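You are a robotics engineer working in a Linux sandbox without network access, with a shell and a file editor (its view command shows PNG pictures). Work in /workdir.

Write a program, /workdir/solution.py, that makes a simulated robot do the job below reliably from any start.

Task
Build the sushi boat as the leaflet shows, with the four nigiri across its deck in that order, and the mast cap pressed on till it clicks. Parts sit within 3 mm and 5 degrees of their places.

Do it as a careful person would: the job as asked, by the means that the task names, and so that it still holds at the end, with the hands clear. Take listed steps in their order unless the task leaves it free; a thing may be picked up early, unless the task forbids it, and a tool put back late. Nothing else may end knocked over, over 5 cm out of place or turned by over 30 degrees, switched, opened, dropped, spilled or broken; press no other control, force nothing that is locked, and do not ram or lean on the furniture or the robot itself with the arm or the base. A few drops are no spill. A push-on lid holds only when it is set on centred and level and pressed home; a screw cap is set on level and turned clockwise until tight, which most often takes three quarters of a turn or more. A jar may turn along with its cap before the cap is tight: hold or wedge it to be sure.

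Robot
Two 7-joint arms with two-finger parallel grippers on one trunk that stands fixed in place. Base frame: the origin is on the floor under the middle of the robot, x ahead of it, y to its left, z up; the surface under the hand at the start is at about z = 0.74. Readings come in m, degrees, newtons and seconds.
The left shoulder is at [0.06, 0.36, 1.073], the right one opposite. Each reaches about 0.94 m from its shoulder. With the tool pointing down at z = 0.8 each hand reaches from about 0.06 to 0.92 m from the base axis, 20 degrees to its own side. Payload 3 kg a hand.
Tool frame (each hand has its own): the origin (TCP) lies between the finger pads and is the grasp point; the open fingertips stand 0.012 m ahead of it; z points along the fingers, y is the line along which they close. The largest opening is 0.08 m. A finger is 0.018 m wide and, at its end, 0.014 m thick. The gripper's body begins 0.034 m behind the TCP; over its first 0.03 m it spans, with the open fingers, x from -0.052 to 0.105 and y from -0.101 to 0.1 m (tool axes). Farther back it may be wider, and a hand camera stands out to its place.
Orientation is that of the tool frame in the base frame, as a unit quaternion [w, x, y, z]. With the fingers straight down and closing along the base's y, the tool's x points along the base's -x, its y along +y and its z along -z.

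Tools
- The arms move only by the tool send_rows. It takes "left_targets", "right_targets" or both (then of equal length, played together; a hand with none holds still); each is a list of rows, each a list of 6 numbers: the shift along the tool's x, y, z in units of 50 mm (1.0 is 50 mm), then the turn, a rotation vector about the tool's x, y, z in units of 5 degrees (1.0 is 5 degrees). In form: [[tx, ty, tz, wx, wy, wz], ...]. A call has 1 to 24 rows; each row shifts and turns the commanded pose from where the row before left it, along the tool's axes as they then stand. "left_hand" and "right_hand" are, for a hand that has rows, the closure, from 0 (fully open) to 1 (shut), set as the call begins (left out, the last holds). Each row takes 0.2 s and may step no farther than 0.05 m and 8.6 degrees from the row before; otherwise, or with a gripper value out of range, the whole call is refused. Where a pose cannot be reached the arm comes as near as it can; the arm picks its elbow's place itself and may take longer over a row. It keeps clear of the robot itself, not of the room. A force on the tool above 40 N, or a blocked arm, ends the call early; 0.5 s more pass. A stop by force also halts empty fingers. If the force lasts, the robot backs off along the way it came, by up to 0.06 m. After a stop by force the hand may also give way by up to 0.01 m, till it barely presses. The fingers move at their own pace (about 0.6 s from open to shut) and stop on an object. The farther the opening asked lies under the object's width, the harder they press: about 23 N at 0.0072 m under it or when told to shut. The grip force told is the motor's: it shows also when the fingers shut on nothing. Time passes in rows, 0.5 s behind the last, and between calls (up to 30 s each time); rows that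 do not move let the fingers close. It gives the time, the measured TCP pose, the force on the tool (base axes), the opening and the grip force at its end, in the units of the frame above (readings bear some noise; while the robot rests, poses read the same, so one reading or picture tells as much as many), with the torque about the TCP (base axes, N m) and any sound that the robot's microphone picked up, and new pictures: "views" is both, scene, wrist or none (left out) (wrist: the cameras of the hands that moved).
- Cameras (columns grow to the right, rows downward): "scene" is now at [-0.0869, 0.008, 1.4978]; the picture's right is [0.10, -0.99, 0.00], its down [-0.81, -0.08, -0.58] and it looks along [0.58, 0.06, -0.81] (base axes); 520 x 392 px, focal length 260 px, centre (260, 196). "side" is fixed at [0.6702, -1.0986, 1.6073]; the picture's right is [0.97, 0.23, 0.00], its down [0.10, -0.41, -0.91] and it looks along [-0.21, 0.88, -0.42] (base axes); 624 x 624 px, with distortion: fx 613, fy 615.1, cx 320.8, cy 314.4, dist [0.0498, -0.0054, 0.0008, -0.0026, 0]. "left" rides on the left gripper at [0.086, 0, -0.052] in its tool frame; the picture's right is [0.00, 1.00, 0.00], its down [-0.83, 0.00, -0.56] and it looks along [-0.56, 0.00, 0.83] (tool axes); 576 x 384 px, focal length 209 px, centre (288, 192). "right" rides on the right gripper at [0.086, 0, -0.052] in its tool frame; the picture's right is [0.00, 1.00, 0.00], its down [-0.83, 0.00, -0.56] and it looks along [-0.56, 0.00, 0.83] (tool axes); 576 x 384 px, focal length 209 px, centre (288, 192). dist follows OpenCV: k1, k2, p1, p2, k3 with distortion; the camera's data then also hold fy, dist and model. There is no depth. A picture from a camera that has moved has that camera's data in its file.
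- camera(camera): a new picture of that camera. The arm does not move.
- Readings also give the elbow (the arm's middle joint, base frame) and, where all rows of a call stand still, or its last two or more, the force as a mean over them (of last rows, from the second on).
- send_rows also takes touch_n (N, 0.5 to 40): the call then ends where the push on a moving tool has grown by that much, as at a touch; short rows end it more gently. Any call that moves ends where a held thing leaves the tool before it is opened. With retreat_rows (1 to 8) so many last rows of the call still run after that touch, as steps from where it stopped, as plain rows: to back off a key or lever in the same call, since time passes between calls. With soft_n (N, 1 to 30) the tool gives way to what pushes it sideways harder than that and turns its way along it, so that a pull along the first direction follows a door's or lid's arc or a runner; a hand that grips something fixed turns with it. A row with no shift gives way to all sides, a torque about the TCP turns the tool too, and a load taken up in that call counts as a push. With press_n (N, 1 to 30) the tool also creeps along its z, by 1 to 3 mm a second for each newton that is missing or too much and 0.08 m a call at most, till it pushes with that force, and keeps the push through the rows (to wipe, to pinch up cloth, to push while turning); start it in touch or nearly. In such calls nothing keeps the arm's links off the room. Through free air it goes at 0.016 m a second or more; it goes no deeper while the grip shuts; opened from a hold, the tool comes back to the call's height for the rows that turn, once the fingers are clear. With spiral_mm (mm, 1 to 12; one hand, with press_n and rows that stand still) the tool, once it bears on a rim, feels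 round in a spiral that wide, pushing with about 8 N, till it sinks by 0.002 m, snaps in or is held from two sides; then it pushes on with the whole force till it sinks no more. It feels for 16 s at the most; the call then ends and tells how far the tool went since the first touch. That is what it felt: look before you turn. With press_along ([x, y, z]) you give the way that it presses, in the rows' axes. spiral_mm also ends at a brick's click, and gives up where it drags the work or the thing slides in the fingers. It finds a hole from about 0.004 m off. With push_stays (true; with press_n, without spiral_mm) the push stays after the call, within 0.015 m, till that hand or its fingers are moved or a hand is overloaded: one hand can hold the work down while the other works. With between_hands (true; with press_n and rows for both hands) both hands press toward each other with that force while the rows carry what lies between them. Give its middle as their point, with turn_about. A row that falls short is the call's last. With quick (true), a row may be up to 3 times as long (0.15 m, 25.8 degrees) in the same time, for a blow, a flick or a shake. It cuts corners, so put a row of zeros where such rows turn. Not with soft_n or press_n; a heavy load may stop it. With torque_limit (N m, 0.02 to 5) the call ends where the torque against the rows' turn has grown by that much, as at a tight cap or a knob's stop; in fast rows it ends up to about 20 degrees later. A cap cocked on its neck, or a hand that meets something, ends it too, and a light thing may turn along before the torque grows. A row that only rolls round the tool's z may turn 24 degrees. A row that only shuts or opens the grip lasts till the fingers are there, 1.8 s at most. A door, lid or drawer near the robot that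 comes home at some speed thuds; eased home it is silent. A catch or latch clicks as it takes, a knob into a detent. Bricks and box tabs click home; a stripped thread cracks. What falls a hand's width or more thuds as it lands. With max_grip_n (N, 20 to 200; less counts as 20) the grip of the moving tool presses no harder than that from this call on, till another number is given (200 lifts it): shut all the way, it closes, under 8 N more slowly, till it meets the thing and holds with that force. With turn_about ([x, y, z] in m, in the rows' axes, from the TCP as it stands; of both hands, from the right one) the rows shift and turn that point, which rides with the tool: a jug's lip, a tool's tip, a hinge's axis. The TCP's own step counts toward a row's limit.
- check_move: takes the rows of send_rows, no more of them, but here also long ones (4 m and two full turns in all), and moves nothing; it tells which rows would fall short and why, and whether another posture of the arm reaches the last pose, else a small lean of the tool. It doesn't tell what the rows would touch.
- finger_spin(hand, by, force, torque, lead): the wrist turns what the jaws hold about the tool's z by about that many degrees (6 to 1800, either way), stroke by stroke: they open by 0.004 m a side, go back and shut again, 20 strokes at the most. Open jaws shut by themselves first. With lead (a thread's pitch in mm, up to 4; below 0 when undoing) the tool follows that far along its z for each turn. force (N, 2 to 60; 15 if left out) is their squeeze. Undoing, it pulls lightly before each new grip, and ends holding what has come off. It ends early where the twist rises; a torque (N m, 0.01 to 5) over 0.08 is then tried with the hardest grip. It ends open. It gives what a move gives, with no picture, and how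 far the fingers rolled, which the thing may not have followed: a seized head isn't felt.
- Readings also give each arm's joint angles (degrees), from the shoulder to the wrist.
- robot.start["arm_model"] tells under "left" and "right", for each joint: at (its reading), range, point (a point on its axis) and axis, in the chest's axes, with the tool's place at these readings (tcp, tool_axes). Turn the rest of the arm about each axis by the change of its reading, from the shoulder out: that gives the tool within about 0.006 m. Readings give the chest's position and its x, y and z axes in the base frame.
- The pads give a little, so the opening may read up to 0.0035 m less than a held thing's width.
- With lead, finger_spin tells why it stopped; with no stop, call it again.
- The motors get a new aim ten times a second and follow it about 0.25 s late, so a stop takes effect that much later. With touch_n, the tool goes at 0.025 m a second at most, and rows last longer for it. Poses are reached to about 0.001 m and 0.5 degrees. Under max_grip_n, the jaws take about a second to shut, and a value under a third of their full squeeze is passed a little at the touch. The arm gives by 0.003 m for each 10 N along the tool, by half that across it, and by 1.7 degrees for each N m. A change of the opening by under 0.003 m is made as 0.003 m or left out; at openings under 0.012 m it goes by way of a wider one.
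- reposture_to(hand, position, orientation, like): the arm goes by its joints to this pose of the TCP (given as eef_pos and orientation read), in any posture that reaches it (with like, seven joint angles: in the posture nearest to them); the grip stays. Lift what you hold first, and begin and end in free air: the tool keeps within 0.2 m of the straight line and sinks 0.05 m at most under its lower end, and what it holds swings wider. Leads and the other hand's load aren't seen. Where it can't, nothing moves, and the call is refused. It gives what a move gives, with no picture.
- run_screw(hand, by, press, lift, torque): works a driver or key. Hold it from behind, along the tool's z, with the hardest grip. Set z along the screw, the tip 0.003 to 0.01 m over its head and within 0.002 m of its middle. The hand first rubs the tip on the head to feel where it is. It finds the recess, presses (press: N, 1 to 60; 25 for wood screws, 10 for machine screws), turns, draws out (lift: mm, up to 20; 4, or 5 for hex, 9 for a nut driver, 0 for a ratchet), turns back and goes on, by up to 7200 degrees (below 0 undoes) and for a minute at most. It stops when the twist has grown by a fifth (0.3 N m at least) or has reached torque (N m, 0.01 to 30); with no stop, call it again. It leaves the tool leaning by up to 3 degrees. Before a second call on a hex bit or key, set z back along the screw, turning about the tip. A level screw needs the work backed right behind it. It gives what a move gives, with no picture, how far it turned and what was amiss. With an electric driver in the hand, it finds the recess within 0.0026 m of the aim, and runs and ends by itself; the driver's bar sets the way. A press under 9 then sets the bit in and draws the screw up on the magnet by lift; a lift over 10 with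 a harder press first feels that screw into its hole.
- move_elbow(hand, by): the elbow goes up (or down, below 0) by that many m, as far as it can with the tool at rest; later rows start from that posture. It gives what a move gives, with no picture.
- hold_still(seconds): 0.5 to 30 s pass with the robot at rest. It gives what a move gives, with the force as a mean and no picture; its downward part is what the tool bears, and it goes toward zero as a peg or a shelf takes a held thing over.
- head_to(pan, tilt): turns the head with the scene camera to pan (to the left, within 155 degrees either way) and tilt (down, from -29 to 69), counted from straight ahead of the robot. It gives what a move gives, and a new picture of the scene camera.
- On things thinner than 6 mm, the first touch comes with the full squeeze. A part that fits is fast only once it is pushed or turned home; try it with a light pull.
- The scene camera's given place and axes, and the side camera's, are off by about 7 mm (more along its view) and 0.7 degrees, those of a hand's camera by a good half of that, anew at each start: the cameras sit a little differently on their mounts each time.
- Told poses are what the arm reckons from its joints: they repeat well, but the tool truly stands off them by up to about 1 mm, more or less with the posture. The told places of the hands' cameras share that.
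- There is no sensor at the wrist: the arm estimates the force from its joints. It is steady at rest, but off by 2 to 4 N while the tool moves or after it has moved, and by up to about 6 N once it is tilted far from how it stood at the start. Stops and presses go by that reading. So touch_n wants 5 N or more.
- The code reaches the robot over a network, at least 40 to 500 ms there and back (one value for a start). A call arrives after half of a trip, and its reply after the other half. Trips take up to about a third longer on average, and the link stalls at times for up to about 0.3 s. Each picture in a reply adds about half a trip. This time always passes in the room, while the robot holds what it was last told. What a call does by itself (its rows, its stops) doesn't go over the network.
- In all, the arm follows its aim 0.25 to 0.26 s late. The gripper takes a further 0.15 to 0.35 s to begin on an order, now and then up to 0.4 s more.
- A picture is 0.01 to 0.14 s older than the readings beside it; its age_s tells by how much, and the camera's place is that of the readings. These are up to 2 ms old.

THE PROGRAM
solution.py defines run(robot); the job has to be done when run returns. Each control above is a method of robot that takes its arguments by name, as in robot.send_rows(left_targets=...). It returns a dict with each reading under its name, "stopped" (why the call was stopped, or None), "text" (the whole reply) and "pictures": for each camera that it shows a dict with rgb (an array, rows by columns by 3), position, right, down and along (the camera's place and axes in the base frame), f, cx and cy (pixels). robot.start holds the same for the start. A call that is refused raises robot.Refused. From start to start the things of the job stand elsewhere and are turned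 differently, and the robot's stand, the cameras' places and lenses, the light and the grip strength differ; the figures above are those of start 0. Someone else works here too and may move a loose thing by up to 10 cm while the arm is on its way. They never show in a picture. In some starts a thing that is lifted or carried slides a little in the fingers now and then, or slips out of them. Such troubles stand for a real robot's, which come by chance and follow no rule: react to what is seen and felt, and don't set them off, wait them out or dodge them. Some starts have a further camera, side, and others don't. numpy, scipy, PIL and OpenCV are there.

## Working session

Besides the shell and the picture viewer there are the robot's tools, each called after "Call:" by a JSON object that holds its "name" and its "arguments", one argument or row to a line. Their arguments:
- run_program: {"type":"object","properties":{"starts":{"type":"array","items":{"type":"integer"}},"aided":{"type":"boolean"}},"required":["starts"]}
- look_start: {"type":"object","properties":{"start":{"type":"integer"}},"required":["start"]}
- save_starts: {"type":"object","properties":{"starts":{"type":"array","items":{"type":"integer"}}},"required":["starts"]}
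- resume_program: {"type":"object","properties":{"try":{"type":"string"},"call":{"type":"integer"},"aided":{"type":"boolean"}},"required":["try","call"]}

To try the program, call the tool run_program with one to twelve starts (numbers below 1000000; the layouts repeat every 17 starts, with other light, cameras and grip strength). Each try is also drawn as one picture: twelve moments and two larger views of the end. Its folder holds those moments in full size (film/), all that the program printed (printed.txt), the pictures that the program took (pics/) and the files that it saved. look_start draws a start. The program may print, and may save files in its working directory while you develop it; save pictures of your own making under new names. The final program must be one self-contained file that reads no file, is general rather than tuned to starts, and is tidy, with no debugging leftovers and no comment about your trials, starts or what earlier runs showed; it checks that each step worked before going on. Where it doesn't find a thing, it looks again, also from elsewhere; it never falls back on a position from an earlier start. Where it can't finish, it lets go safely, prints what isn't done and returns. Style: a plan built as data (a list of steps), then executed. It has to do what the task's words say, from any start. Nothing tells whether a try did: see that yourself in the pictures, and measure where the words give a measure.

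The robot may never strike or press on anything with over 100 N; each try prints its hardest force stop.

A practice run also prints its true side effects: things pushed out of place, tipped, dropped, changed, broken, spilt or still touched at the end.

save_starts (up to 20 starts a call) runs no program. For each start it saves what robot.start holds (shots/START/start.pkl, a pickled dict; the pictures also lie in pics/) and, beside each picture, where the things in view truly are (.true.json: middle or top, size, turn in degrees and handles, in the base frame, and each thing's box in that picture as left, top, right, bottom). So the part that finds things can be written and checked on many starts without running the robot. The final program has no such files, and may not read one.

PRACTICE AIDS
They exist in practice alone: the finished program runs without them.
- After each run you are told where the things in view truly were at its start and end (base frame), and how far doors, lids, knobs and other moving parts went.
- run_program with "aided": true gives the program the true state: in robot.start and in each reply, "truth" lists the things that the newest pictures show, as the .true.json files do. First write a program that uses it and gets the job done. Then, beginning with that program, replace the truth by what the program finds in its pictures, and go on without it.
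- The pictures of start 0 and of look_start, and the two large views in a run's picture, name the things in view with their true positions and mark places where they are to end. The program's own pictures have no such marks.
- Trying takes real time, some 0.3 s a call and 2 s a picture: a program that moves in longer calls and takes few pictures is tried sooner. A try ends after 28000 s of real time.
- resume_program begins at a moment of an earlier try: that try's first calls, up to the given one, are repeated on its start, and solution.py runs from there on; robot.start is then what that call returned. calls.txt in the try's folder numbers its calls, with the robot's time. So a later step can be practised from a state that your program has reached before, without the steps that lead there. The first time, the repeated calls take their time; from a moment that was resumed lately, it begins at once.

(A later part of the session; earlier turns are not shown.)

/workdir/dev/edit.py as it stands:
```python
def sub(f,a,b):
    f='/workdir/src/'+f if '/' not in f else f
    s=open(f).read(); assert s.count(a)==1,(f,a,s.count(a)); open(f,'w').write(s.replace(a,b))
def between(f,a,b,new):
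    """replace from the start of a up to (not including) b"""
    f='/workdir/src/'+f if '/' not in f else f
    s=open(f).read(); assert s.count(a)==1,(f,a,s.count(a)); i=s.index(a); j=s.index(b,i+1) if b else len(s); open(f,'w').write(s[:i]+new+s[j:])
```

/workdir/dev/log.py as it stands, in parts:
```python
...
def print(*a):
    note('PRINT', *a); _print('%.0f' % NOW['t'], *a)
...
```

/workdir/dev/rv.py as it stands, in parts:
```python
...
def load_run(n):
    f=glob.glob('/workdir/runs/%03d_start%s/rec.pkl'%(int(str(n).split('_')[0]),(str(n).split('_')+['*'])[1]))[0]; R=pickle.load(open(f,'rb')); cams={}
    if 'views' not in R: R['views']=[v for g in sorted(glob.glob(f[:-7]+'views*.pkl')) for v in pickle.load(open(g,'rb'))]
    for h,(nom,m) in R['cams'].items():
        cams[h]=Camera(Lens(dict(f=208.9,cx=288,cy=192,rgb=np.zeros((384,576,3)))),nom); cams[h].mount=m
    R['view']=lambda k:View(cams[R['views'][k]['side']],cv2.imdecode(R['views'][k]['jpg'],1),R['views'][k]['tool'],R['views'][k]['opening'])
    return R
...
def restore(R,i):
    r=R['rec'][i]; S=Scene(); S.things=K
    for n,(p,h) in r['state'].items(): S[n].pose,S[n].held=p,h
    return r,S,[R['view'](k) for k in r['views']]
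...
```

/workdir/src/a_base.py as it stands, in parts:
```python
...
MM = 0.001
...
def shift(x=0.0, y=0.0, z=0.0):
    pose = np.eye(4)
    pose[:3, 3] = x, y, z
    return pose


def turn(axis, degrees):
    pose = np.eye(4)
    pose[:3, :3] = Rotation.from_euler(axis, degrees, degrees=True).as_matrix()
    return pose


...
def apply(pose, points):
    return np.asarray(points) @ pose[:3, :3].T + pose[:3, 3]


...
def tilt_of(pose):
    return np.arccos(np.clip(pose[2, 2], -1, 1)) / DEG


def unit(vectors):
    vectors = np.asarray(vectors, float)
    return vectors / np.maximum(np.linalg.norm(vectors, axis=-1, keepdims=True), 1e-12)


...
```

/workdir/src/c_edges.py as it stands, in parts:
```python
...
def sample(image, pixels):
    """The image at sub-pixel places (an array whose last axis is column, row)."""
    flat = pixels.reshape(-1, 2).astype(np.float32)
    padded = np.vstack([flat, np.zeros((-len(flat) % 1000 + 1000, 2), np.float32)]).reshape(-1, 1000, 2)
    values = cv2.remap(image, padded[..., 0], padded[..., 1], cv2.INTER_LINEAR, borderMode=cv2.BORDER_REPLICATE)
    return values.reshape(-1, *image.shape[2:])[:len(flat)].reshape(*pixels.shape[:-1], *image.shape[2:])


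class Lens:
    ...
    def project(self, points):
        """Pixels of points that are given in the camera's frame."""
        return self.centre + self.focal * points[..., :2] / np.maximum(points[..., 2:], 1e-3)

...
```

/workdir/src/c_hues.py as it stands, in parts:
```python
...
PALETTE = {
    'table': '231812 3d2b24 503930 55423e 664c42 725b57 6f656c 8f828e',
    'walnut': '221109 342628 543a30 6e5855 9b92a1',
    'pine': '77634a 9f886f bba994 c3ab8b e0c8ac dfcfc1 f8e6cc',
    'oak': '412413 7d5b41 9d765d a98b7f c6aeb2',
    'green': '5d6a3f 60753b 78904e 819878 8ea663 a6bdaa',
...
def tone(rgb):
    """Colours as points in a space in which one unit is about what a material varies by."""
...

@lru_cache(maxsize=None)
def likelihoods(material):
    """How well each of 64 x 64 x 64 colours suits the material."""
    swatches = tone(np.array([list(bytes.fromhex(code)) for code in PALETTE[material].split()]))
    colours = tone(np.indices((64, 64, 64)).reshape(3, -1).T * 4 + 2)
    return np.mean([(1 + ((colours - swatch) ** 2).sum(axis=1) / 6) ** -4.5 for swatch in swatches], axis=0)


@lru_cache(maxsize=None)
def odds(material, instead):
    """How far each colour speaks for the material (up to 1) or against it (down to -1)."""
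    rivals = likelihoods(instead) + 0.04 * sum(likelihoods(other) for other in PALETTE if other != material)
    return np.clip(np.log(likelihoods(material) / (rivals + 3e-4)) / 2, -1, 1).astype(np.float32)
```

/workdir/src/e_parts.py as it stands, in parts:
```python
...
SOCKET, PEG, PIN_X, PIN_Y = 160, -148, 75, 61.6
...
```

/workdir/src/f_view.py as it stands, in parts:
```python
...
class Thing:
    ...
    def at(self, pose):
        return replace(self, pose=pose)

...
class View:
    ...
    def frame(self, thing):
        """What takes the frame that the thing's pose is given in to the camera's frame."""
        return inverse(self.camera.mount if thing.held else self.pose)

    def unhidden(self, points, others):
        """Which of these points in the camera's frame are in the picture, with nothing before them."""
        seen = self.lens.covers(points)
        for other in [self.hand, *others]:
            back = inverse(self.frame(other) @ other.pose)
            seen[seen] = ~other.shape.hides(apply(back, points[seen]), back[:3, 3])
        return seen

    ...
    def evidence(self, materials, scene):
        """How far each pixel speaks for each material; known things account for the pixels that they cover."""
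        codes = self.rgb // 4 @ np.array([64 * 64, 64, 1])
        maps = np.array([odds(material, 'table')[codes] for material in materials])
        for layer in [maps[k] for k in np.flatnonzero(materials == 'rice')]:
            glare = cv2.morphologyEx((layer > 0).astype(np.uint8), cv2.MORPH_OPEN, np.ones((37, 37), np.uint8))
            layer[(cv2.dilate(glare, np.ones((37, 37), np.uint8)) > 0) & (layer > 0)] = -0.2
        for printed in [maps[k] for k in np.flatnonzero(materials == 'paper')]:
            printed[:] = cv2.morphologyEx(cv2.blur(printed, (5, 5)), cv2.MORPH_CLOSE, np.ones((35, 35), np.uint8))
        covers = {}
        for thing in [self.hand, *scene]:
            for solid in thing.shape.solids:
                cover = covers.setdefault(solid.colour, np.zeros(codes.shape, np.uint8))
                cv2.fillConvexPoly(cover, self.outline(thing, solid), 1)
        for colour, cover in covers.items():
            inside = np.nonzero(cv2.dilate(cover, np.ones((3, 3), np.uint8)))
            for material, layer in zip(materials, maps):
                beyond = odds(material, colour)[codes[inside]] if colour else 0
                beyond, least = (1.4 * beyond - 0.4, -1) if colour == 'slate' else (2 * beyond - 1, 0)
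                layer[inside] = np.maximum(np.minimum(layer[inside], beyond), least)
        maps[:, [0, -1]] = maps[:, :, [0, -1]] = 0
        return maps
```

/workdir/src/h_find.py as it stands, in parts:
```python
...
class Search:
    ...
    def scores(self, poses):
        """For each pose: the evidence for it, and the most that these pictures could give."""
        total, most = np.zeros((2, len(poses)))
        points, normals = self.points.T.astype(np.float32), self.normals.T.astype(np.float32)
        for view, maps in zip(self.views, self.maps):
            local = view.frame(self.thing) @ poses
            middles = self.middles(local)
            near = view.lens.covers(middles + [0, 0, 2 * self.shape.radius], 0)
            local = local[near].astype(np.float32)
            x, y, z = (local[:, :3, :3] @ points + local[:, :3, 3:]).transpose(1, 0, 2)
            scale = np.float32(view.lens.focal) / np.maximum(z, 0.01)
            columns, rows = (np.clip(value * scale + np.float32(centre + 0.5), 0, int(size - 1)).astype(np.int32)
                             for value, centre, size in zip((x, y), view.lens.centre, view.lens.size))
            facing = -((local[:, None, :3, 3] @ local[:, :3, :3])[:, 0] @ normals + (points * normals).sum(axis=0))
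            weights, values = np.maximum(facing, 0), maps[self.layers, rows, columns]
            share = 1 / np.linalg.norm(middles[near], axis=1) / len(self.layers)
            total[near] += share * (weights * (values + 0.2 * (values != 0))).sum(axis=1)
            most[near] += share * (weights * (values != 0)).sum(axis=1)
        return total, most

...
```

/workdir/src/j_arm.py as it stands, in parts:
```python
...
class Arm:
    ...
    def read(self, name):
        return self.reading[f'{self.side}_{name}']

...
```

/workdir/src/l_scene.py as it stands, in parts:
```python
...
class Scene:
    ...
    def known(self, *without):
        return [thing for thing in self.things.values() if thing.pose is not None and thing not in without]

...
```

```bash
cd /workdir; cat src/g_fit.py src/c_edges.py; cat dev/rv.py
```

```text
# ---------------------------------------------------------------- fitting poses
# The rows of a slack are the ways in which a pose may be off: in mm along, then in degrees about, the axes of its frame.

FIT_UNITS = np.repeat([MM, DEG], 3)
FREE = np.diag([5, 5, 4, 8, 8, 8])
LEVEL = np.diag([8, 8, 0.5, 0.2, 0.2, 8])
FLAT = np.diag([8, 8, 0.002, 0.002, 0.002, 8])
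UPRIGHT = np.diag([2, 2, 0.3, 0.02, 0.02, 3])
SEATED = np.diag([2, 2, 2, 1, 1, 3])
IN_SOCKET = np.diag([1, 1, 0.4, 0.3, 0.3, 0.5])
JUST_GRIPPED = np.diag([0.1, 0.5, 0.03, 0.03, 0.03, 0.1])
STEADY = np.diag([0.2] * 6)
BETWEEN_PADS = np.diag([4, 0.2, 4, 0.3, 5, 0.3])
HANGING = np.diag([0.05, 0.05, 0.3, 0.1, 3, 0.1])
MOUNT_SLACK = np.diag([3, 3, 7, 0.3, 0.3, 0.3])


def stiffness_of(*slacks):
    return block_diag(*(np.linalg.inv(slack.T @ slack) for slack in slacks))


def nudged(thing, step):
    """The thing's pose after a shift and a turn about its pivot."""
    return shift(*thing.pivot) @ from_vector(step * FIT_UNITS) @ shift(*-thing.pivot) @ thing.pose


class Trace:
    """Edge points of a thing in a picture, and how fast they move across their edges with its pose or the camera's."""

    def __init__(self, thing, view, index):
        frame, edges = view.frame(thing), thing.shape.edges
        pose = frame @ thing.pose
        points = apply(pose, edges.points[index])
        self.image, self.numbers = view.image, edges.numbers[index]
        self.span = 3 * MM * view.lens.focal / np.median(points[:, 2])
        self.pixels, self.normals = edge_normals(points, edges.tangents[index] @ pose[:3, :3].T, view.lens)
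        slopes = pixel_slopes(points, self.normals, view.lens)
        twists = np.cross(points - apply(frame, thing.pivot), slopes)
        self.by_thing = np.c_[slopes @ frame[:3, :3], twists @ frame[:3, :3]] * FIT_UNITS
        self.by_camera = -np.c_[slopes, np.cross(points, slopes)] * FIT_UNITS

    def contrasts(self, reach):
        return contrasts(self.image, self.pixels, self.normals, reach, self.span)

    def match(self, reach):
        """Offsets to the edges in the picture, and how far each can be trusted."""
        offsets, contrast = likeliest_edges(self.contrasts(reach + 0.5), reach)
        weights = np.minimum(1, contrast / max(0.12, 0.05 * reach)) ** 2 / (1 + (offsets / (0.3 * reach)) ** 2) ** 2
        return offsets, weights * np.where(crowded(self.pixels, self.normals, self.numbers), 0.1, 1)


def traces(thing, views, scene):
    shown = [(view, view.edges_of(thing, scene)) for view in views]
    return [Trace(thing, view, index) for view, index in shown if len(index) > 3]


def scan(thing, slack, views, scene, reach=24):
    """Moves a thing to where, within its slack, its edges meet the most contrast."""
    found, random = traces(thing, views, scene), np.random.default_rng(0)
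    if not found:
        return
    keep = random.permutation(sum(len(trace.pixels) for trace in found))[:800]
    slopes = np.vstack([trace.by_thing for trace in found])[keep]
    profiles = np.vstack([trace.contrasts(reach) for trace in found])[keep]
    profiles = profiles / (profiles + 0.15)
    profiles[:, [0, -1]] = profiles.mean()
    steps, stiffness = np.zeros((1, 6)), stiffness_of(slack)
    for scale, blur in ((1, 3), (0.5, 2.5), (0.3, 2), (0.2, 1.5), (0.1, 1), (0.05, 1)):
        steps = np.vstack([steps, random.choice(steps, 1200) + random.normal(size=(1200, len(slack))) @ slack * scale])
        places = np.clip(np.rint(2 * (steps @ slopes.T + reach)), 0, 4 * reach).astype(int)
        scores = gaussian_filter1d(profiles, blur, axis=1)[np.arange(len(keep)), places].mean(axis=1)
        steps = steps[np.argsort(0.002 * (steps @ stiffness * steps).sum(axis=1) - scores)[:20]]
    thing.pose = nudged(thing, steps[0])


def adjust(slacks, views, scene, reaches=(3, 3, 2, 2, 1.5, 1.5), cameras=()):
    """Moves things, each with its slack, and cameras on their mounts, till the edges fall on those in the pictures."""
    movers = [*slacks, *cameras]
    stiffness = stiffness_of(*slacks.values(), *[MOUNT_SLACK] * len(cameras))
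    moved = np.zeros((len(movers), 6))
    for number, reach in enumerate(reaches):
        if number % 4 == 0:
            shown = {(thing, view): view.edges_of(thing, scene) for thing in slacks for view in views}
        matrix, pull = stiffness.copy(), -stiffness @ moved.ravel()
        for (thing, view), index in shown.items():
            if len(index) > 3:
                trace = Trace(thing, view, index)
                offsets, weights = trace.match(reach)
                slopes = np.zeros((len(index), len(movers), 6))
                slopes[:, movers.index(thing)] = trace.by_thing
                if view.camera in cameras:
                    slopes[:, movers.index(view.camera)] = trace.by_camera
                slopes = slopes.reshape(len(index), -1)
                matrix += slopes.T @ (slopes * weights[:, None])
                pull += slopes.T @ (weights * offsets)
        steps = np.linalg.solve(matrix, pull).reshape(-1, 6)
        moved += steps
        for mover, step in zip(movers, steps):
            if mover in slacks:
                mover.pose = nudged(mover, step)
            else:
                mover.mount = mover.mount @ from_vector(step * FIT_UNITS)


def edge_support(thing, views, scene):
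    """The share of the thing's edges in view that the pictures show. Out of the hand, its ends count like its sides."""
    found = traces(thing, views, scene)
    if not found:
        return 0
    across = unit(np.vstack([trace.by_thing[:, :3] for trace in found]))
    rarity = (across @ np.linalg.inv(across.T @ across / len(across) + 0.02 * np.eye(3)) * across).sum(axis=1)
    hits = np.concatenate([trace.match(3)[1] > 0.08 for trace in found])
    return np.average(hits, weights=None if thing.held else rarity)


def fit(thing, slack, views, scene):
    """Fits a thing to the edges in the pictures and gives the support that it finds there."""
    scan(thing, slack, views, scene)
    adjust({thing: slack}, views, scene)
    return edge_support(thing, views, scene)


def track(thing, slack, views, scene):
    """Like fit, but keeps to the edges nearest to the thing's pose unless others bear it out clearly better."""
    near, far = thing.at(thing.pose), thing.at(thing.pose)
    adjust({near: slack}, views, scene)
    supports = edge_support(near, views, scene), fit(far, slack, views, scene)
    support, thing.pose = (supports[1], far.pose) if supports[1] > supports[0] + 0.1 else (supports[0], near.pose)
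    return support


def pose_in_hand(thing, view, scene, downs):
    """Where a held thing is now: as before, or clearly slid or swung between the pads; None if it is neither."""
    steady = thing.at(thing.pose)
    adjust({steady: STEADY}, [view], scene)
    support, in_view = edge_support(steady, [view], scene), len(view.edges_of(steady, scene)) + 1
    absent = in_view > 15 and support < 0.3 * thing.sharpness
    best = max(support / 0.65, 0.55), None if absent else thing.pose
    sliding = np.vstack([STEADY, np.pad(3 * downs, ((0, 0), (0, 3))), np.diag([0, 0, 0, 0.5, 8 if thing.soft else 0.3, 0])])
    starts = [(shift(*down * slide * MM) @ turn('y', swing), sliding, 1)
              for down, slide, swing in itertools.product(downs, (0, 5, 10), (0, -20, 20) if thing.soft else (0,))]
    starts += [(shift(x * MM) @ turn('y', swing), BETWEEN_PADS, 0.85) for x, swing in ((-4, 0), (4, 0), (0, -10), (0, 10))]
    for start, slack, trust in starts if best[0] < 1 else []:
        trial = thing.at(start @ thing.pose)
        support = trust * fit(trial, slack, [view], scene) * min(1, len(view.edges_of(trial, scene)) / in_view)
        best = max(best, (support, trial.pose), key=itemgetter(0))
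    return best[1]


# ---------------------------------------------------------------- fitting edges to pictures

def sample(image, pixels):
    """The image at sub-pixel places (an array whose last axis is column, row)."""
    flat = pixels.reshape(-1, 2).astype(np.float32)
    padded = np.vstack([flat, np.zeros((-len(flat) % 1000 + 1000, 2), np.float32)]).reshape(-1, 1000, 2)
    values = cv2.remap(image, padded[..., 0], padded[..., 1], cv2.INTER_LINEAR, borderMode=cv2.BORDER_REPLICATE)
    return values.reshape(-1, *image.shape[2:])[:len(flat)].reshape(*pixels.shape[:-1], *image.shape[2:])


class Lens:
    def __init__(self, picture):
        self.focal = picture['f']
        self.centre = np.array([picture['cx'], picture['cy']]) - 0.5
        self.size = np.array(picture['rgb'].shape[1::-1])

    def project(self, points):
        """Pixels of points that are given in the camera's frame."""
        return self.centre + self.focal * points[..., :2] / np.maximum(points[..., 2:], 1e-3)

    def covers(self, points, border=4):
        pixels = self.project(points)
        return (points[..., 2] > 0.02) & ((pixels > border) & (pixels < self.size - 1 - border)).all(axis=-1)


def edge_normals(points, tangents, lens):
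    pixels = lens.project(points)
    along = unit(lens.project(points + 1e-4 * tangents) - pixels)
    return pixels, np.c_[-along[:, 1], along[:, 0]]


def crowded(pixels, normals, numbers):
    """Which edge points have another edge running so close by that the two blur together."""
    result = np.zeros(len(pixels), bool)
    first, second = cKDTree(pixels).query_pairs(4.0, output_type='ndarray').T
    across = np.abs(((pixels[first] - pixels[second]) * normals[first]).sum(axis=1))
    close = ((numbers[first] != numbers[second]) & (across > 0.35) & (across < 2.6)
             & (np.abs((normals[first] * normals[second]).sum(axis=1)) > 0.9))
    result[first[close]] = result[second[close]] = True
    return result


def contrasts(image, pixels, normals, reach, span):
    """The step in colour along each normal, at every half pixel within reach. Lines narrower than span don't count."""
    extra = int(np.clip(round(span - 1.5), 0, 6))
    offsets = np.arange(-2 * reach - 1.5 - extra, 2 * reach + 1.6 + extra) / 2
    along = np.c_[normals[:, 1], -normals[:, 0]]
    places = pixels[:, None] + offsets[:, None] * normals[:, None]
    profile = sum(sample(image, places + aside * along[:, None]) for aside in (-1.2, 0, 1.2)) / 3
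    wide = profile[:, 3 + 2 * extra:] - profile[:, :-3 - 2 * extra]
    narrow = (profile[:, 3:] - profile[:, :-3])[:, extra:extra + wide.shape[1]]
    return np.sqrt(np.clip(np.einsum('ijk,ijk->ij', narrow, wide), 0, 2 * np.einsum('ijk,ijk->ij', narrow, narrow)))


def likeliest_edges(profiles, reach):
    """For each profile of contrast: the offset to the likeliest edge, and its contrast."""
    offsets = np.arange(-reach, reach + 0.1, 0.5)
    before, middle, after = profiles[:, :-2], profiles[:, 1:-1], profiles[:, 2:]
    peaks = np.where((middle >= before) & (middle > after), middle, 0)
    best = np.arange(len(peaks)), (peaks * np.exp(-0.5 * (offsets / (0.7 * reach)) ** 2)).argmax(axis=1)
    bend = np.minimum(before[best] - 2 * middle[best] + after[best], -1e-9)
    fine = np.clip(0.25 * (before[best] - after[best]) / bend, -0.25, 0.25)
    return offsets[best[1]] + fine, peaks[best]


def pixel_slopes(points, normals, lens):
    """How far an edge moves across itself (pixels) per shift of its points in the camera's frame."""
    sideways = (normals * points[:, :2]).sum(axis=1) / points[:, 2]
    return np.c_[normals, -sideways] * lens.focal / points[:, 2:]
"""show recorded fits: rv.py RUN rec... ; draws the result on the views"""
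exec(open('/workdir/dev/lib.py').read()); DBG=[]
def load_run(n):
    f=glob.glob('/workdir/runs/%03d_start%s/rec.pkl'%(int(str(n).split('_')[0]),(str(n).split('_')+['*'])[1]))[0]; R=pickle.load(open(f,'rb')); cams={}
    if 'views' not in R: R['views']=[v for g in sorted(glob.glob(f[:-7]+'views*.pkl')) for v in pickle.load(open(g,'rb'))]
    for h,(nom,m) in R['cams'].items():
        cams[h]=Camera(Lens(dict(f=208.9,cx=288,cy=192,rgb=np.zeros((384,576,3)))),nom); cams[h].mount=m
    R['view']=lambda k:View(cams[R['views'][k]['side']],cv2.imdecode(R['views'][k]['jpg'],1),R['views'][k]['tool'],R['views'][k]['opening'])
    return R
K=make_things()
def restore(R,i):
    r=R['rec'][i]; S=Scene(); S.things=K
    for n,(p,h) in r['state'].items(): S[n].pose,S[n].held=p,h
    return r,S,[R['view'](k) for k in r['views']]
if __name__=='__main__':
    R=load_run(sys.argv[1]); ims=[]
    for a in sys.argv[2:]:
        if a[0]=='v':
            im=np.ascontiguousarray(R['view'](int(a[1:])).rgb[::-1,::-1,::-1]); ims.append(cv2.resize(im,None,fx=1.35,fy=1.35)); continue
        r,S,V=restore(R,int(a.rstrip('+'))); t=S[r['name']]
        if r['result'][0] is not None: t.pose=r['result'][0]
        for v in (V if a[-1]=='+' else V[-1:]):
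            im=draw([v],[t] if t.pose is not None else [],None,1,1.35,S.known()); cv2.putText(im,a+' '+t.name,(30,20),0,.6,(0,255,255),2); ims.append(im)
    while len(ims)%2: ims.append(ims[0]*0)
    cv2.imwrite('/workdir/v/d.png',np.vstack([np.hstack(ims[i:i+2]) for i in range(0,len(ims),2)]))
```

```bash
cd /workdir; grep cpu runs/04[12]*/printed.txt | cut -c6-; cat runs/042_start115/pics/477_left.json; echo; tail -3 runs/037_start56/calls.txt; cat runs/037_start56/printed.txt; ls -la --time-style=full-iso runs/037_start56 | cut -c30-; cat dev/lib.py | head -60
```

```text
041_start100/printed.txt:cpu 1 s, 14 pictures
041_start101/printed.txt:cpu 1 s, 14 pictures
041_start102/printed.txt:cpu 1 s, 14 pictures
041_start103/printed.txt:cpu 1 s, 14 pictures
041_start104/printed.txt:cpu 1 s, 14 pictures
041_start105/printed.txt:cpu 1 s, 14 pictures
041_start106/printed.txt:cpu 1 s, 14 pictures
041_start107/printed.txt:cpu 1 s, 14 pictures
041_start108/printed.txt:cpu 1 s, 14 pictures
041_start109/printed.txt:cpu 1 s, 14 pictures
041_start110/printed.txt:cpu 1 s, 14 pictures
041_start68/printed.txt:cpu 1 s, 14 pictures
042_start106/printed.txt:cpu 189 s, 211 pictures
042_start110/printed.txt:cpu 238 s, 345 pictures
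042_start111/printed.txt:cpu 254 s, 215 pictures
042_start112/printed.txt:cpu 190 s, 207 pictures
042_start113/printed.txt:cpu 166 s, 199 pictures
042_start114/printed.txt:cpu 248 s, 211 pictures
042_start116/printed.txt:cpu 206 s, 227 pictures
042_start68/printed.txt:cpu 195 s, 224 pictures
042_start84/printed.txt:cpu 360 s, 1085 pictures
{"position": [0.6623, 0.1825, 1.07], "right": [0.1311, -0.9913, 0.0008], "down": [-0.9296, -0.1227, 0.3473], "along": [-0.3443, -0.0463, -0.9378], "f": 208.9, "cx": 288.0, "cy": 192.0, "age_s": 0.052}
38 79.7 s reposture_to
39 81.1 s send_rows
40 82.2 s send_rows

 4096 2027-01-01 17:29:16.552036252 +0000 .
 4096 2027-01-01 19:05:19.656311764 +0000 ..
  828 1970-01-01 00:00:00.000000000 +0000 calls.txt
31198 1970-01-01 00:00:00.000000000 +0000 film.png
    0 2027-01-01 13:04:32.630892366 +0000 printed.txt
13054 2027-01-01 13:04:32.312311862 +0000 solution.py
"""dev helpers: load the sources and the survey data"""
import sys,pickle,time,glob,os
FILES=sorted(glob.glob('/workdir/src/*.py'))
for f in FILES: exec(compile(open(f).read(),f,'exec'))
np.set_printoptions(precision=2,suppress=True,linewidth=200)
STARTS=sorted(int(os.path.basename(f)[1:-4]) for f in glob.glob('/workdir/data/s*.pkl'))
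def qpose(r,h):
    q=r[h+'_orientation']; T=shift(*r[h+'_eef_pos']); T[:3,:3]=Rotation.from_quat([q[1],q[2],q[3],q[0]]).as_matrix(); return T
def load_survey(s):
    D=pickle.load(open(f'/workdir/data/s{s}.pkl','rb')); st=D['start']
    cams={h:Camera(Lens(st['pictures'][h]),inverse(qpose(st,h))@camera_pose(st['pictures'][h])) for h in ('left','right')}
    views=[View(cams[h],p['rgb'],camera_pose(p)@inverse(cams[h].nominal),o) for h,p,o in D['log']]
    return D,cams,views
def draw(views,things,out,cols=3,scale=1.0,scene=None,focus=None,size=(300,300)):
    ims=[]
    for i,v in enumerate(views):
        im=cv2.resize((255*(v.rgb[...,::-1]/255.)**0.8).astype('u1'),None,fx=scale,fy=scale,interpolation=cv2.INTER_CUBIC)
        n=0
        for t in things:
            ix=v.edges_of(t,scene if scene is not None else things)
            if len(ix)<4: continue
            px=v.lens.project(apply(v.frame(t)@t.pose,t.shape.edges.points[ix])); w=Trace(t,v,ix).match(3)[1]
            if t is focus: n=len(ix)
            for p,ww in zip(px,w): cv2.circle(im,tuple(np.round(((p+.5)*scale-.5)*8).astype(int)),5,(0,255,0) if ww>0.08 else (255,0,255),-1,cv2.LINE_AA,3)
        if focus is not None:
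            if not n: continue
            c=v.lens.project(apply(v.frame(focus),focus.middle))*scale; im=cv2.getRectSubPix(im,size,(round(c[0])+.5,round(c[1])+.5))
        im=np.ascontiguousarray(im[::-1,::-1]); cv2.putText(im,str(i),(5,20),0,0.6,(0,255,255),2); ims.append(im)
    while len(ims)%cols: ims.append(ims[0]*0)
    im=np.vstack([np.hstack(ims[i:i+cols]) for i in range(0,len(ims),cols)])
    if out: cv2.imwrite(out,im)
    return im
```

View /workdir/runs/042_start115/film.png

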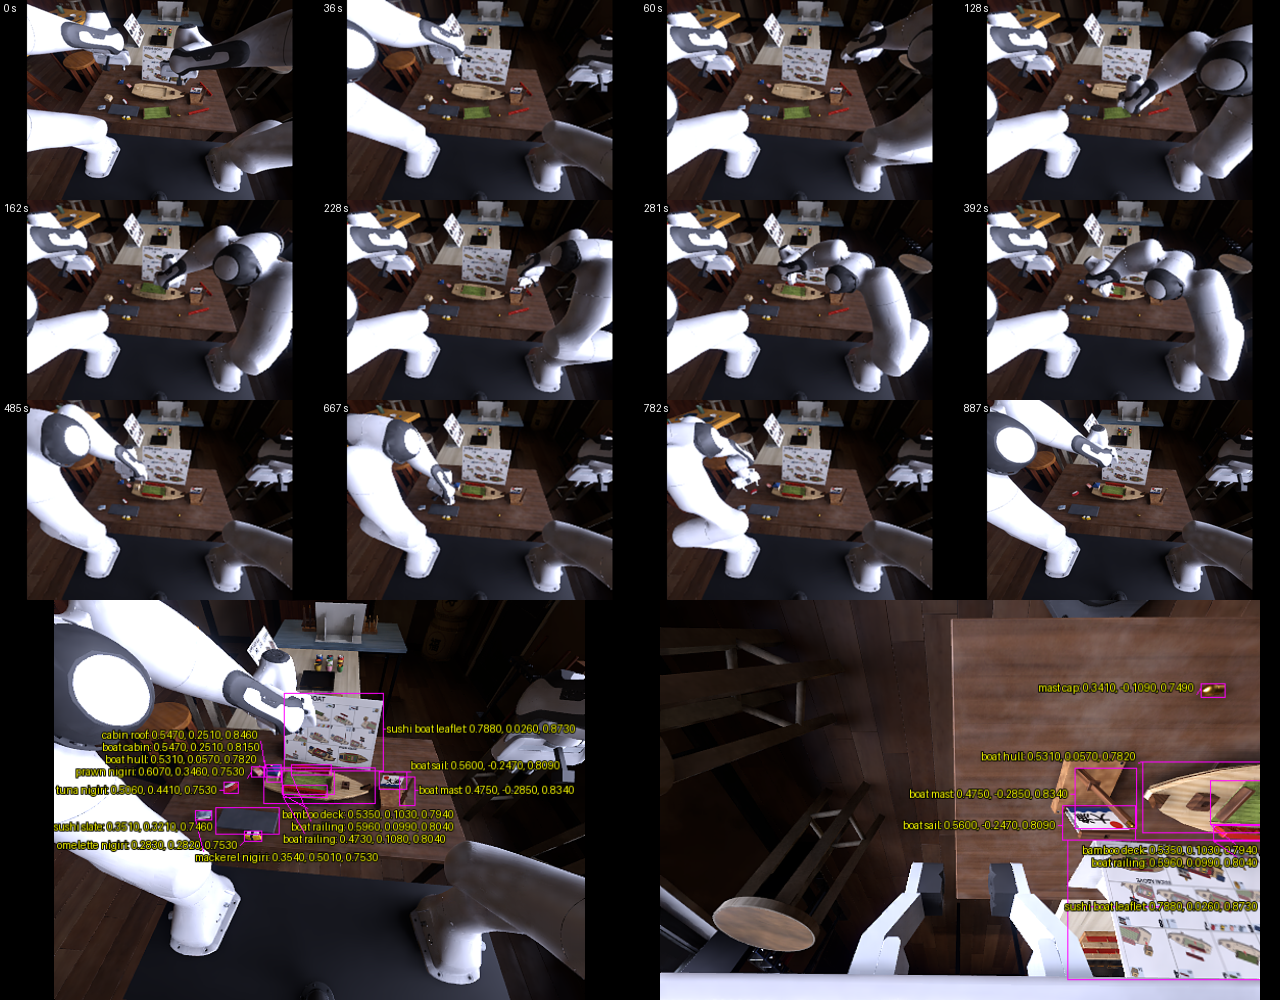

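```bash
cd /workdir; export OMP_NUM_THREADS=1 OPENBLAS_NUM_THREADS=1; cat dev/edit.py; echo "import resource; print('peak MB', resource.getrusage(resource.RUSAGE_SELF).ru_maxrss//1024)" >> dev/t9.py; python dev/t9.py 41_100
cat > /tmp/e.py <<'EOF'
exec(open('dev/edit.py').read())
between('c_hues.py', '@lru_cache(maxsize=None)\ndef likelihoods', 'THE END', '') if 0 else None
s=open('src/c_hues.py').read()
i=s.index('@lru_cache(maxsize=None)\ndef likelihoods')
s=s[:i]+'''@lru_cache(maxsize=None)
def likelihoods(material=None):
    """How well each of 64 x 64 x 64 colours suits the material, or any material."""
    if not material:
        return sum(likelihoods(name) for name in PALETTE)
    swatches = tone(np.array([list(bytes.fromhex(code)) for code in PALETTE[material].split()]))
    colours = tone(np.indices((64, 64, 64)).reshape(3, -1).T * 4 + 2)
    fits = sum((1 + ((colours - swatch) ** 2).sum(axis=1) / 6) ** -4.5 for swatch in swatches)
    return (fits / len(swatches)).astype(np.float32)


def odds(material, instead, codes):
    """How far each of these colours speaks for the material (up to 1) or against it (down to -1)."""
    own = likelihoods(material)[codes]
    rivals = likelihoods(instead)[codes] + 0.04 * (likelihoods()[codes] - own)
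    return np.clip(np.log(own / (rivals + 3e-4) + 1e-9) / 2, -1, 1)
'''
open('src/c_hues.py','w').write(s)
sub('f_view.py', "odds(material, 'table')[codes]", "odds(material, 'table', codes)")
sub('f_view.py', "odds(material, colour)[codes[inside]]", "odds(material, colour, codes[inside])")
sub('h_find.py', '''        total, most = np.zeros((2, len(poses)))
''', '''        if len(poses) > 1000:
            return np.hstack([self.scores(half) for half in np.array_split(poses, 2)])
        total, most = np.zeros((2, len(poses)))
''')
EOF
python /tmp/e.py; grep -n "odds(" src/*.py dev/*.py | cut -c1-120;  python dev/t9.py 41_100
```

```text
def sub(f,a,b):
    f='/workdir/src/'+f if '/' not in f else f
    s=open(f).read(); assert s.count(a)==1,(f,a,s.count(a)); open(f,'w').write(s.replace(a,b))
def between(f,a,b,new):
    """replace from the start of a up to (not including) b"""
    f='/workdir/src/'+f if '/' not in f else f
    s=open(f).read(); assert s.count(a)==1,(f,a,s.count(a)); i=s.index(a); j=s.index(b,i+1) if b else len(s); open(f,'w').write(s[:i]+new+s[j:])
41_100 55s
peak MB 438
src/c_hues.py:45:def odds(material, instead, codes):
src/f_view.py:98:        maps = np.array([odds(material, 'table', codes) for material in materials])
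src/f_view.py:112:                beyond = odds(material, colour, codes[inside]) if colour else 0
dev/pal.py:21:    c=np.vstack(c).astype(int); q=c//4; o=odds(m,'table')[(q[:,0]*64+q[:,1])*64+q[:,2]]; bad=c[o<.3]
dev/q16.py:12:    c=np.vstack(cols).astype(float); o=odds('paper','table')[(c.astype(int)//4)@[4096,64,1]]
41_100 53s
peak MB 250
```

```bash
cd /workdir; export OMP_NUM_THREADS=1 OPENBLAS_NUM_THREADS=1; cat dev/q18.py; grep -n -E "railing|SHED|Setback|SEARCH" runs/042_start84/log.txt | sed -n 14,50p | cut -c1-170; python dev/q18.py
```

```text
exec(open('/workdir/dev/rv.py').read().split("if __name__")[0])
def part_run(n,ks):
    d=glob.glob('/workdir/runs/%03d_start%s'%(int(n.split('_')[0]),n.split('_')[1]))[0]
    return d
R=load_run('42_84'); ims=[]
for i in (36,40):
    r,S,V=restore(R,i); t=S[r['name']]; t.pose=r['result'][0]
    for v in V:
        c=v.lens.project(apply(v.frame(t),t.middle[None]))[0]
        im=cv2.getRectSubPix(np.ascontiguousarray(v.rgb[...,::-1]),(260,170),tuple(map(float,c)))
        ims.append(cv2.resize((255*(im/255.)**.7).astype('u1')[::-1,::-1],None,fx=2,fy=2,interpolation=cv2.INTER_CUBIC))
cv2.imwrite('/workdir/v/d.png',np.vstack([np.hstack(ims[i:i+3]) for i in range(0,len(ims),3)]))
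58: 262.1 IN PLACE railing
59: 262.1 APPROACH other railing right cost2.0 w12 open30 lean0 [35.0 0.0 24.0] call 134
60: 277.1  #36 spot other railing 3 views ratio1.14 sup0.83 moved1 err[1.5 0.9 -0.7] yaw-0.1 tilt0/0
62: 277.1 GRASP other railing
64: 296.0  #37 other railing  held 0.68 err[0.8 1.0 -1.0] yaw0.3 tilt0/0
66: 296.0 INSERT other railing call 152
68: 298.1 PRINT Setback: stopped in row 5 (right hand): the held thing left the tool; the commanded pose is now the measured one
70: 299.0  #38 other railing ASKEW gap0.0 held 0.09 
71: 299.0 SHED other railing gap0.0
72: 303.3 SEARCH other railing
73: 319.1  #39 spot other railing 3 views ratio1.07 sup0.63 moved43 
74: 319.1 PRINT moved: other railing 43 at 319.1
75: 319.1 APPROACH other railing right cost0.0 w12 open30 lean0 [0.0 0.0 22.0] call 165
76: 335.1  #40 spot other railing 3 views ratio1.10 sup0.75 moved1 
78: 335.1 GRASP other railing
80: 354.5  #41 other railing  held 0.96 err[-2.0 -1.3 -0.1] yaw-0.2 tilt0/180
82: 354.5 INSERT other railing call 183
83: 368.4  #42 other railing  held 0.92 err[-0.8 -2.8 -0.3] yaw0.1 tilt0/180
85: 371.3  #44 other railing  held 0.94 err[-0.5 -2.8 -0.8] yaw0.3 tilt0/180
87: 374.1  #46 other railing  held 0.93 err[-0.1 -2.2 -0.5] yaw0.3 tilt0/180
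90: 382.0  #48 other railing  held 0.94 err[-0.2 -1.7 -1.0] yaw0.2 tilt0/180
92: 391.6  #49 other railing  held 0.94 err[0.2 -2.1 -0.8] yaw-0.4 tilt0/180
94: 397.5  #51 other railing  held 0.90 err[0.2 -2.1 -0.9] yaw0.1 tilt0/180
96: 403.5  #53 other railing  held 0.97 err[-0.4 -2.1 -0.2] yaw-0.4 tilt0/180
99: 408.5  #55 other railing  held 0.94 err[-0.2 -2.4 -1.2] yaw0.2 tilt0/180
101: 418.2  #56 other railing  held 0.94 err[-0.4 -2.8 -1.3] yaw0.2 tilt0/180
103: 424.2  #58 other railing  held 0.96 err[-0.6 -2.0 -1.0] yaw0.4 tilt0/179
105: 429.9  #60 other railing  held 0.96 err[-0.4 -1.8 -0.8] yaw0.4 tilt0/180
108: 434.9  #62 other railing  held 0.97 err[-0.2 -2.3 -1.0] yaw0.4 tilt0/180
110: 444.5  #63 other railing  held 0.88 err[-0.4 -2.3 -1.2] yaw-0.3 tilt0/180
112: 450.4  #65 other railing  held 0.94 err[-0.3 -1.9 -0.8] yaw0.3 tilt0/180
114: 456.2  #67 other railing  held 0.93 err[0.0 -2.6 -0.3] yaw-0.3 tilt0/180
117: 464.1  #69 other railing  held 0.94 err[-0.4 -2.5 -1.1] yaw0.1 tilt1/180
119: 473.7  #70 other railing  held 0.96 err[0.6 -2.1 -1.2] yaw-0.4 tilt0/180
121: 479.7  #72 other railing  held 0.96 err[-0.6 -2.1 -0.8] yaw0.5 tilt0/180
123: 482.4  #74 other railing  held 0.91 err[0.2 -2.0 -0.8] yaw0.2 tilt0/180
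126: 487.5  #76 other railing  held 0.97 err[-0.5 -2.8 -1.1] yaw0.3 tilt0/180
```

View /workdir/v/d.png

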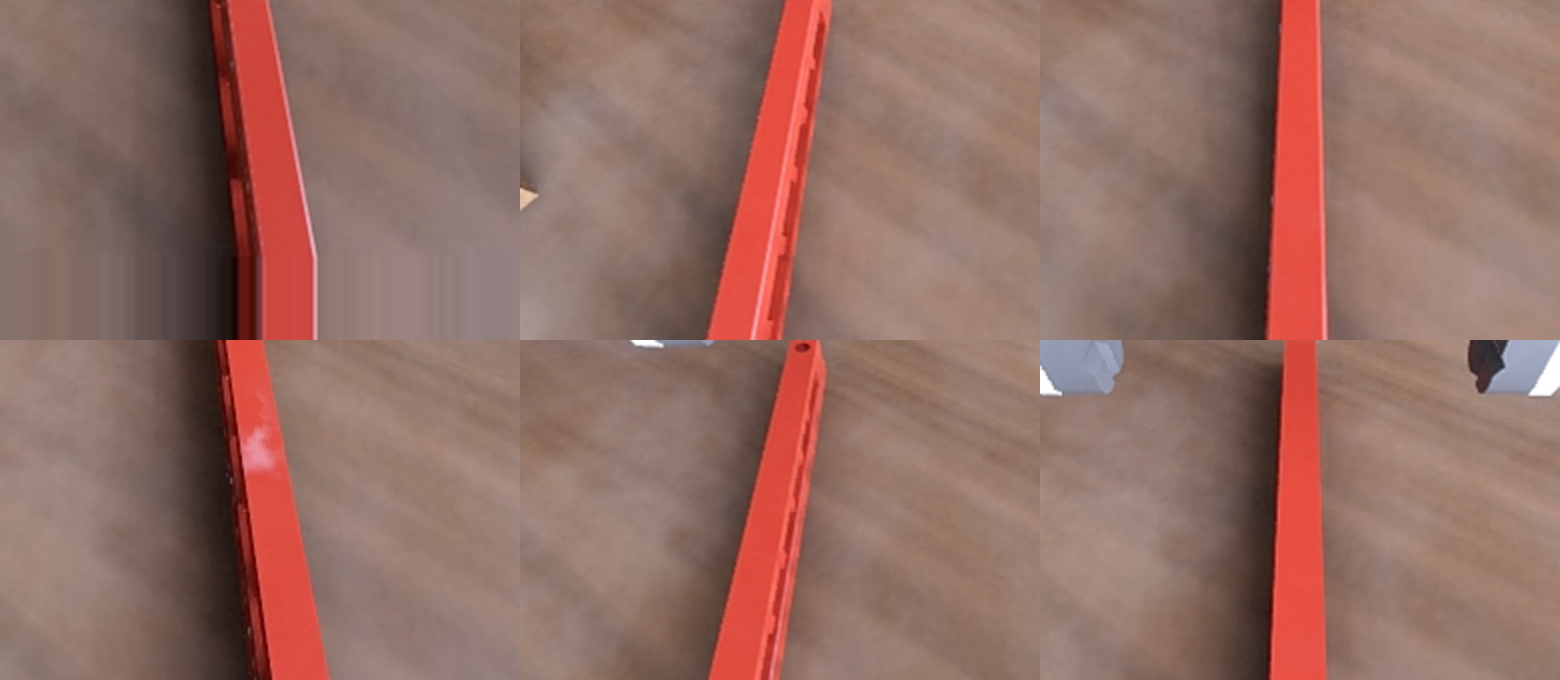

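```bash
cd /workdir; export OMP_NUM_THREADS=1 OPENBLAS_NUM_THREADS=1; cat > dev/q19.py <<'EOF'
exec(open('/workdir/dev/rv.py').read().split("if __name__")[0])
FLIP=shift(z=25*MM)@turn('x',180)
def dips(thing,views,scene):
    out=[]
    for view,side in itertools.product(views,(-1,1)):
        pose=view.frame(thing)@thing.pose
        points=apply(pose,[(side*(PIN_X+k)*MM,0,-0.2*MM) for k in range(-9,10)])
        if view.unhidden(points,[thing,*scene]).all():
            p=sample(view.image,view.lens.project(points)).sum(axis=1)
            size=6*MM*view.lens.focal/points[9,2]*abs(unit(points[9])@pose[:3,2])
            out.append((round(float(size),1),round(float((1-p[6:-6]/np.minimum(p[:-12],p[12:])).max()),2)))
    return out
for n in sys.argv[1:]:
    R=load_run(n); c=0
    for i,r in enumerate(R['rec']):
        if r['kind']=='spot' and 'rail' in r['name'] and r['result'][0] is not None and c<8:
            r,S,V=restore(R,i); t=S[r['name']].at(r['result'][0]); c+=1
            d=dips(t.at(t.pose@FLIP),V,S.known(S[r['name']]))
            print(n,i,len(V),'tilt%.0f'%tilt_of(t.pose), d if len(d)<7 else ('n',len(d),'mean %.2f max %.2f'%(np.mean([x[1] for x in d]),max(x[1] for x in d))))
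EOF
python dev/q19.py 42_84 42_68 42_110 42_113 42_116; cat dev/drop.py; ls runs/*/rec.pkl | head -50 | tr '\n' ' '
```

```text
42_84 4 14 tilt0 ('n', 17, 'mean 0.00 max 0.03')
42_84 5 14 tilt0 ('n', 12, 'mean 0.05 max 0.46')
42_84 25 3 tilt0 [(5.1, 0.01), (5.1, 0.01), (2.8, -0.02)]
42_84 36 3 tilt0 [(7.6, 0.01), (5.1, -0.01), (5.3, -0.0)]
42_84 39 3 tilt0 [(3.3, 0.86), (3.0, 0.82), (3.8, 0.88), (2.7, 0.69), (3.6, 0.83), (3.6, 0.73)]
42_84 40 3 tilt0 [(5.9, 0.81), (11.3, 0.91), (4.0, 0.47), (15.7, 1.0), (3.9, 0.63)]
42_84 92 3 tilt0 [(5.9, 0.6), (5.9, 0.61), (15.9, 0.99), (3.9, 0.24)]
42_84 144 3 tilt0 [(5.8, 0.56), (5.8, 0.56), (15.6, 0.99), (3.9, 0.27)]
42_68 4 14 tilt0 ('n', 15, 'mean 0.00 max 0.02')
42_68 5 14 tilt0 ('n', 13, 'mean 0.01 max 0.06')
42_68 25 3 tilt0 [(7.7, 0.01), (7.5, 0.0), (7.6, -0.02), (7.4, 0.02), (9.2, 0.02)]
42_68 36 3 tilt0 [(5.5, -0.04), (4.2, -0.0), (11.3, 0.04), (4.1, -0.05), (14.5, -0.0)]
42_68 37 3 tilt0 [(4.7, 0.03), (8.4, 0.02), (4.8, 0.0), (8.6, 0.02), (4.9, -0.07), (11.0, 0.01)]
42_110 4 14 tilt0 ('n', 15, 'mean 0.03 max 0.07')
42_110 5 14 tilt0 ('n', 18, 'mean 0.01 max 0.05')
42_110 25 3 tilt0 [(5.7, -0.0), (5.6, 0.03), (3.9, 0.05), (14.3, 0.02)]
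42_110 36 3 tilt0 [(5.7, 0.02), (5.6, 0.01), (14.3, 0.04), (3.8, 0.04)]
42_113 4 14 tilt0 ('n', 17, 'mean 0.01 max 0.10')
42_113 5 14 tilt5 ('n', 13, 'mean -0.00 max 0.03')
42_113 25 3 tilt0 [(6.1, -0.01), (6.1, 0.0), (4.8, 0.02), (10.6, 0.02)]
42_113 36 3 tilt0 [(7.5, -0.1), (7.3, 0.0), (7.5, -0.01), (7.3, 0.03), (8.9, 0.01)]
42_116 4 14 tilt0 ('n', 13, 'mean 0.00 max 0.04')
42_116 5 14 tilt0 ('n', 16, 'mean 0.02 max 0.10')
42_116 27 3 tilt0 [(6.3, -0.0), (6.3, -0.01), (10.8, 0.05), (5.0, 0.0)]
42_116 38 2 tilt0 [(10.1, 0.03), (3.9, -0.01), (13.4, 0.0), (3.8, 0.05)]


# ---- practice drops (development only)
DROPS = {'railing': ('x', 45, 0.02, 1), 'tuna': ('y', 110, 0.05, 0), 'prawn': ('y', 100, 0.08, 0), 'mast': ('y', 25, 0.004, 0)}
_grasp = Builder.grasp
def _drop(b, thing, hold, depth):
    _grasp(b, thing, hold, depth)
    if thing.name not in DROPS:
        return
    axis, angle, height, near = DROPS.pop(thing.name); arm = hold.arm; obs = b.scene.obstacles(); hull = b.scene['hull'].pose
    spots = b.scene.free_spots(thing, arm.aim[:3, 3])[:3]; yaws = range(0, 360, 45)
    if near:
        half = {'railing': 0.028, 'cabin': 0.036, 'roof': 0.036, 'cap': 0.02}.get(thing.name, 0.03)
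        spots = sorted((apply(hull, (x, s * (0.076 + half), 0))[:2] for s in (1, -1) for x in (0, 0.04, -0.04)), key=lambda p: p[0])
        yaws = np.arctan2(hull[1, 0], hull[0, 0]) / DEG + np.array([0, 180])
    for spot in spots:
        for h in (0, 0.02, 0.04, 0.06, 0.09, 0.12):
            for yaw, sign in itertools.product(yaws, (1, -1)):
                p = turn('z', yaw) @ turn(axis, sign * angle); p = shift(*(np.r_[spot, 0] - apply(p, thing.shape.middle))) @ p
                if thing.name == 'cap': p = shift(*spot) @ turn('z', yaw) @ turn('y', tilt_of(hold.pose))
                p = raised(p, TABLE + height + h - thing.shape.lowest(p)); tool = p @ inverse(thing.pose)
                if arm.clearance(tool, obs, 0.08) > 0.01 and arm.can_reach(tool, obs):
                    b.go(arm, tool); note('DEV DROP', thing.name, h); arm.set_fingers(FULLY_OPEN); arm.send([STILL] * 5)
                    raise Setback('practice drop of ' + thing.name)
    note('DEV no drop', thing.name)
Builder.grasp = _drop
runs/015_start3/rec.pkl runs/016_start3/rec.pkl runs/021_start3/rec.pkl runs/025_start10/rec.pkl runs/025_start4/rec.pkl runs/025_start6/rec.pkl runs/026_start10/rec.pkl runs/027_start13/rec.pkl runs/028_start0/rec.pkl runs/029_start35/rec.pkl runs/035_start16/rec.pkl runs/035_start3/rec.pkl runs/036_start16/rec.pkl runs/037_start57/rec.pkl runs/037_start64/rec.pkl runs/041_start100/rec.pkl runs/041_start101/rec.pkl runs/041_start102/rec.pkl runs/041_start103/rec.pkl runs/041_start104/rec.pkl runs/041_start105/rec.pkl runs/041_start106/rec.pkl runs/041_start107/rec.pkl runs/041_start108/rec.pkl runs/041_start109/rec.pkl runs/041_start110/rec.pkl runs/041_start68/rec.pkl runs/042_start106/rec.pkl runs/042_start110/rec.pkl runs/042_start111/rec.pkl runs/042_start112/rec.pkl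 runs/042_start113/rec.pkl runs/042_start114/rec.pkl runs/042_start116/rec.pkl runs/042_start68/rec.pkl runs/042_start84/rec.pkl 
```

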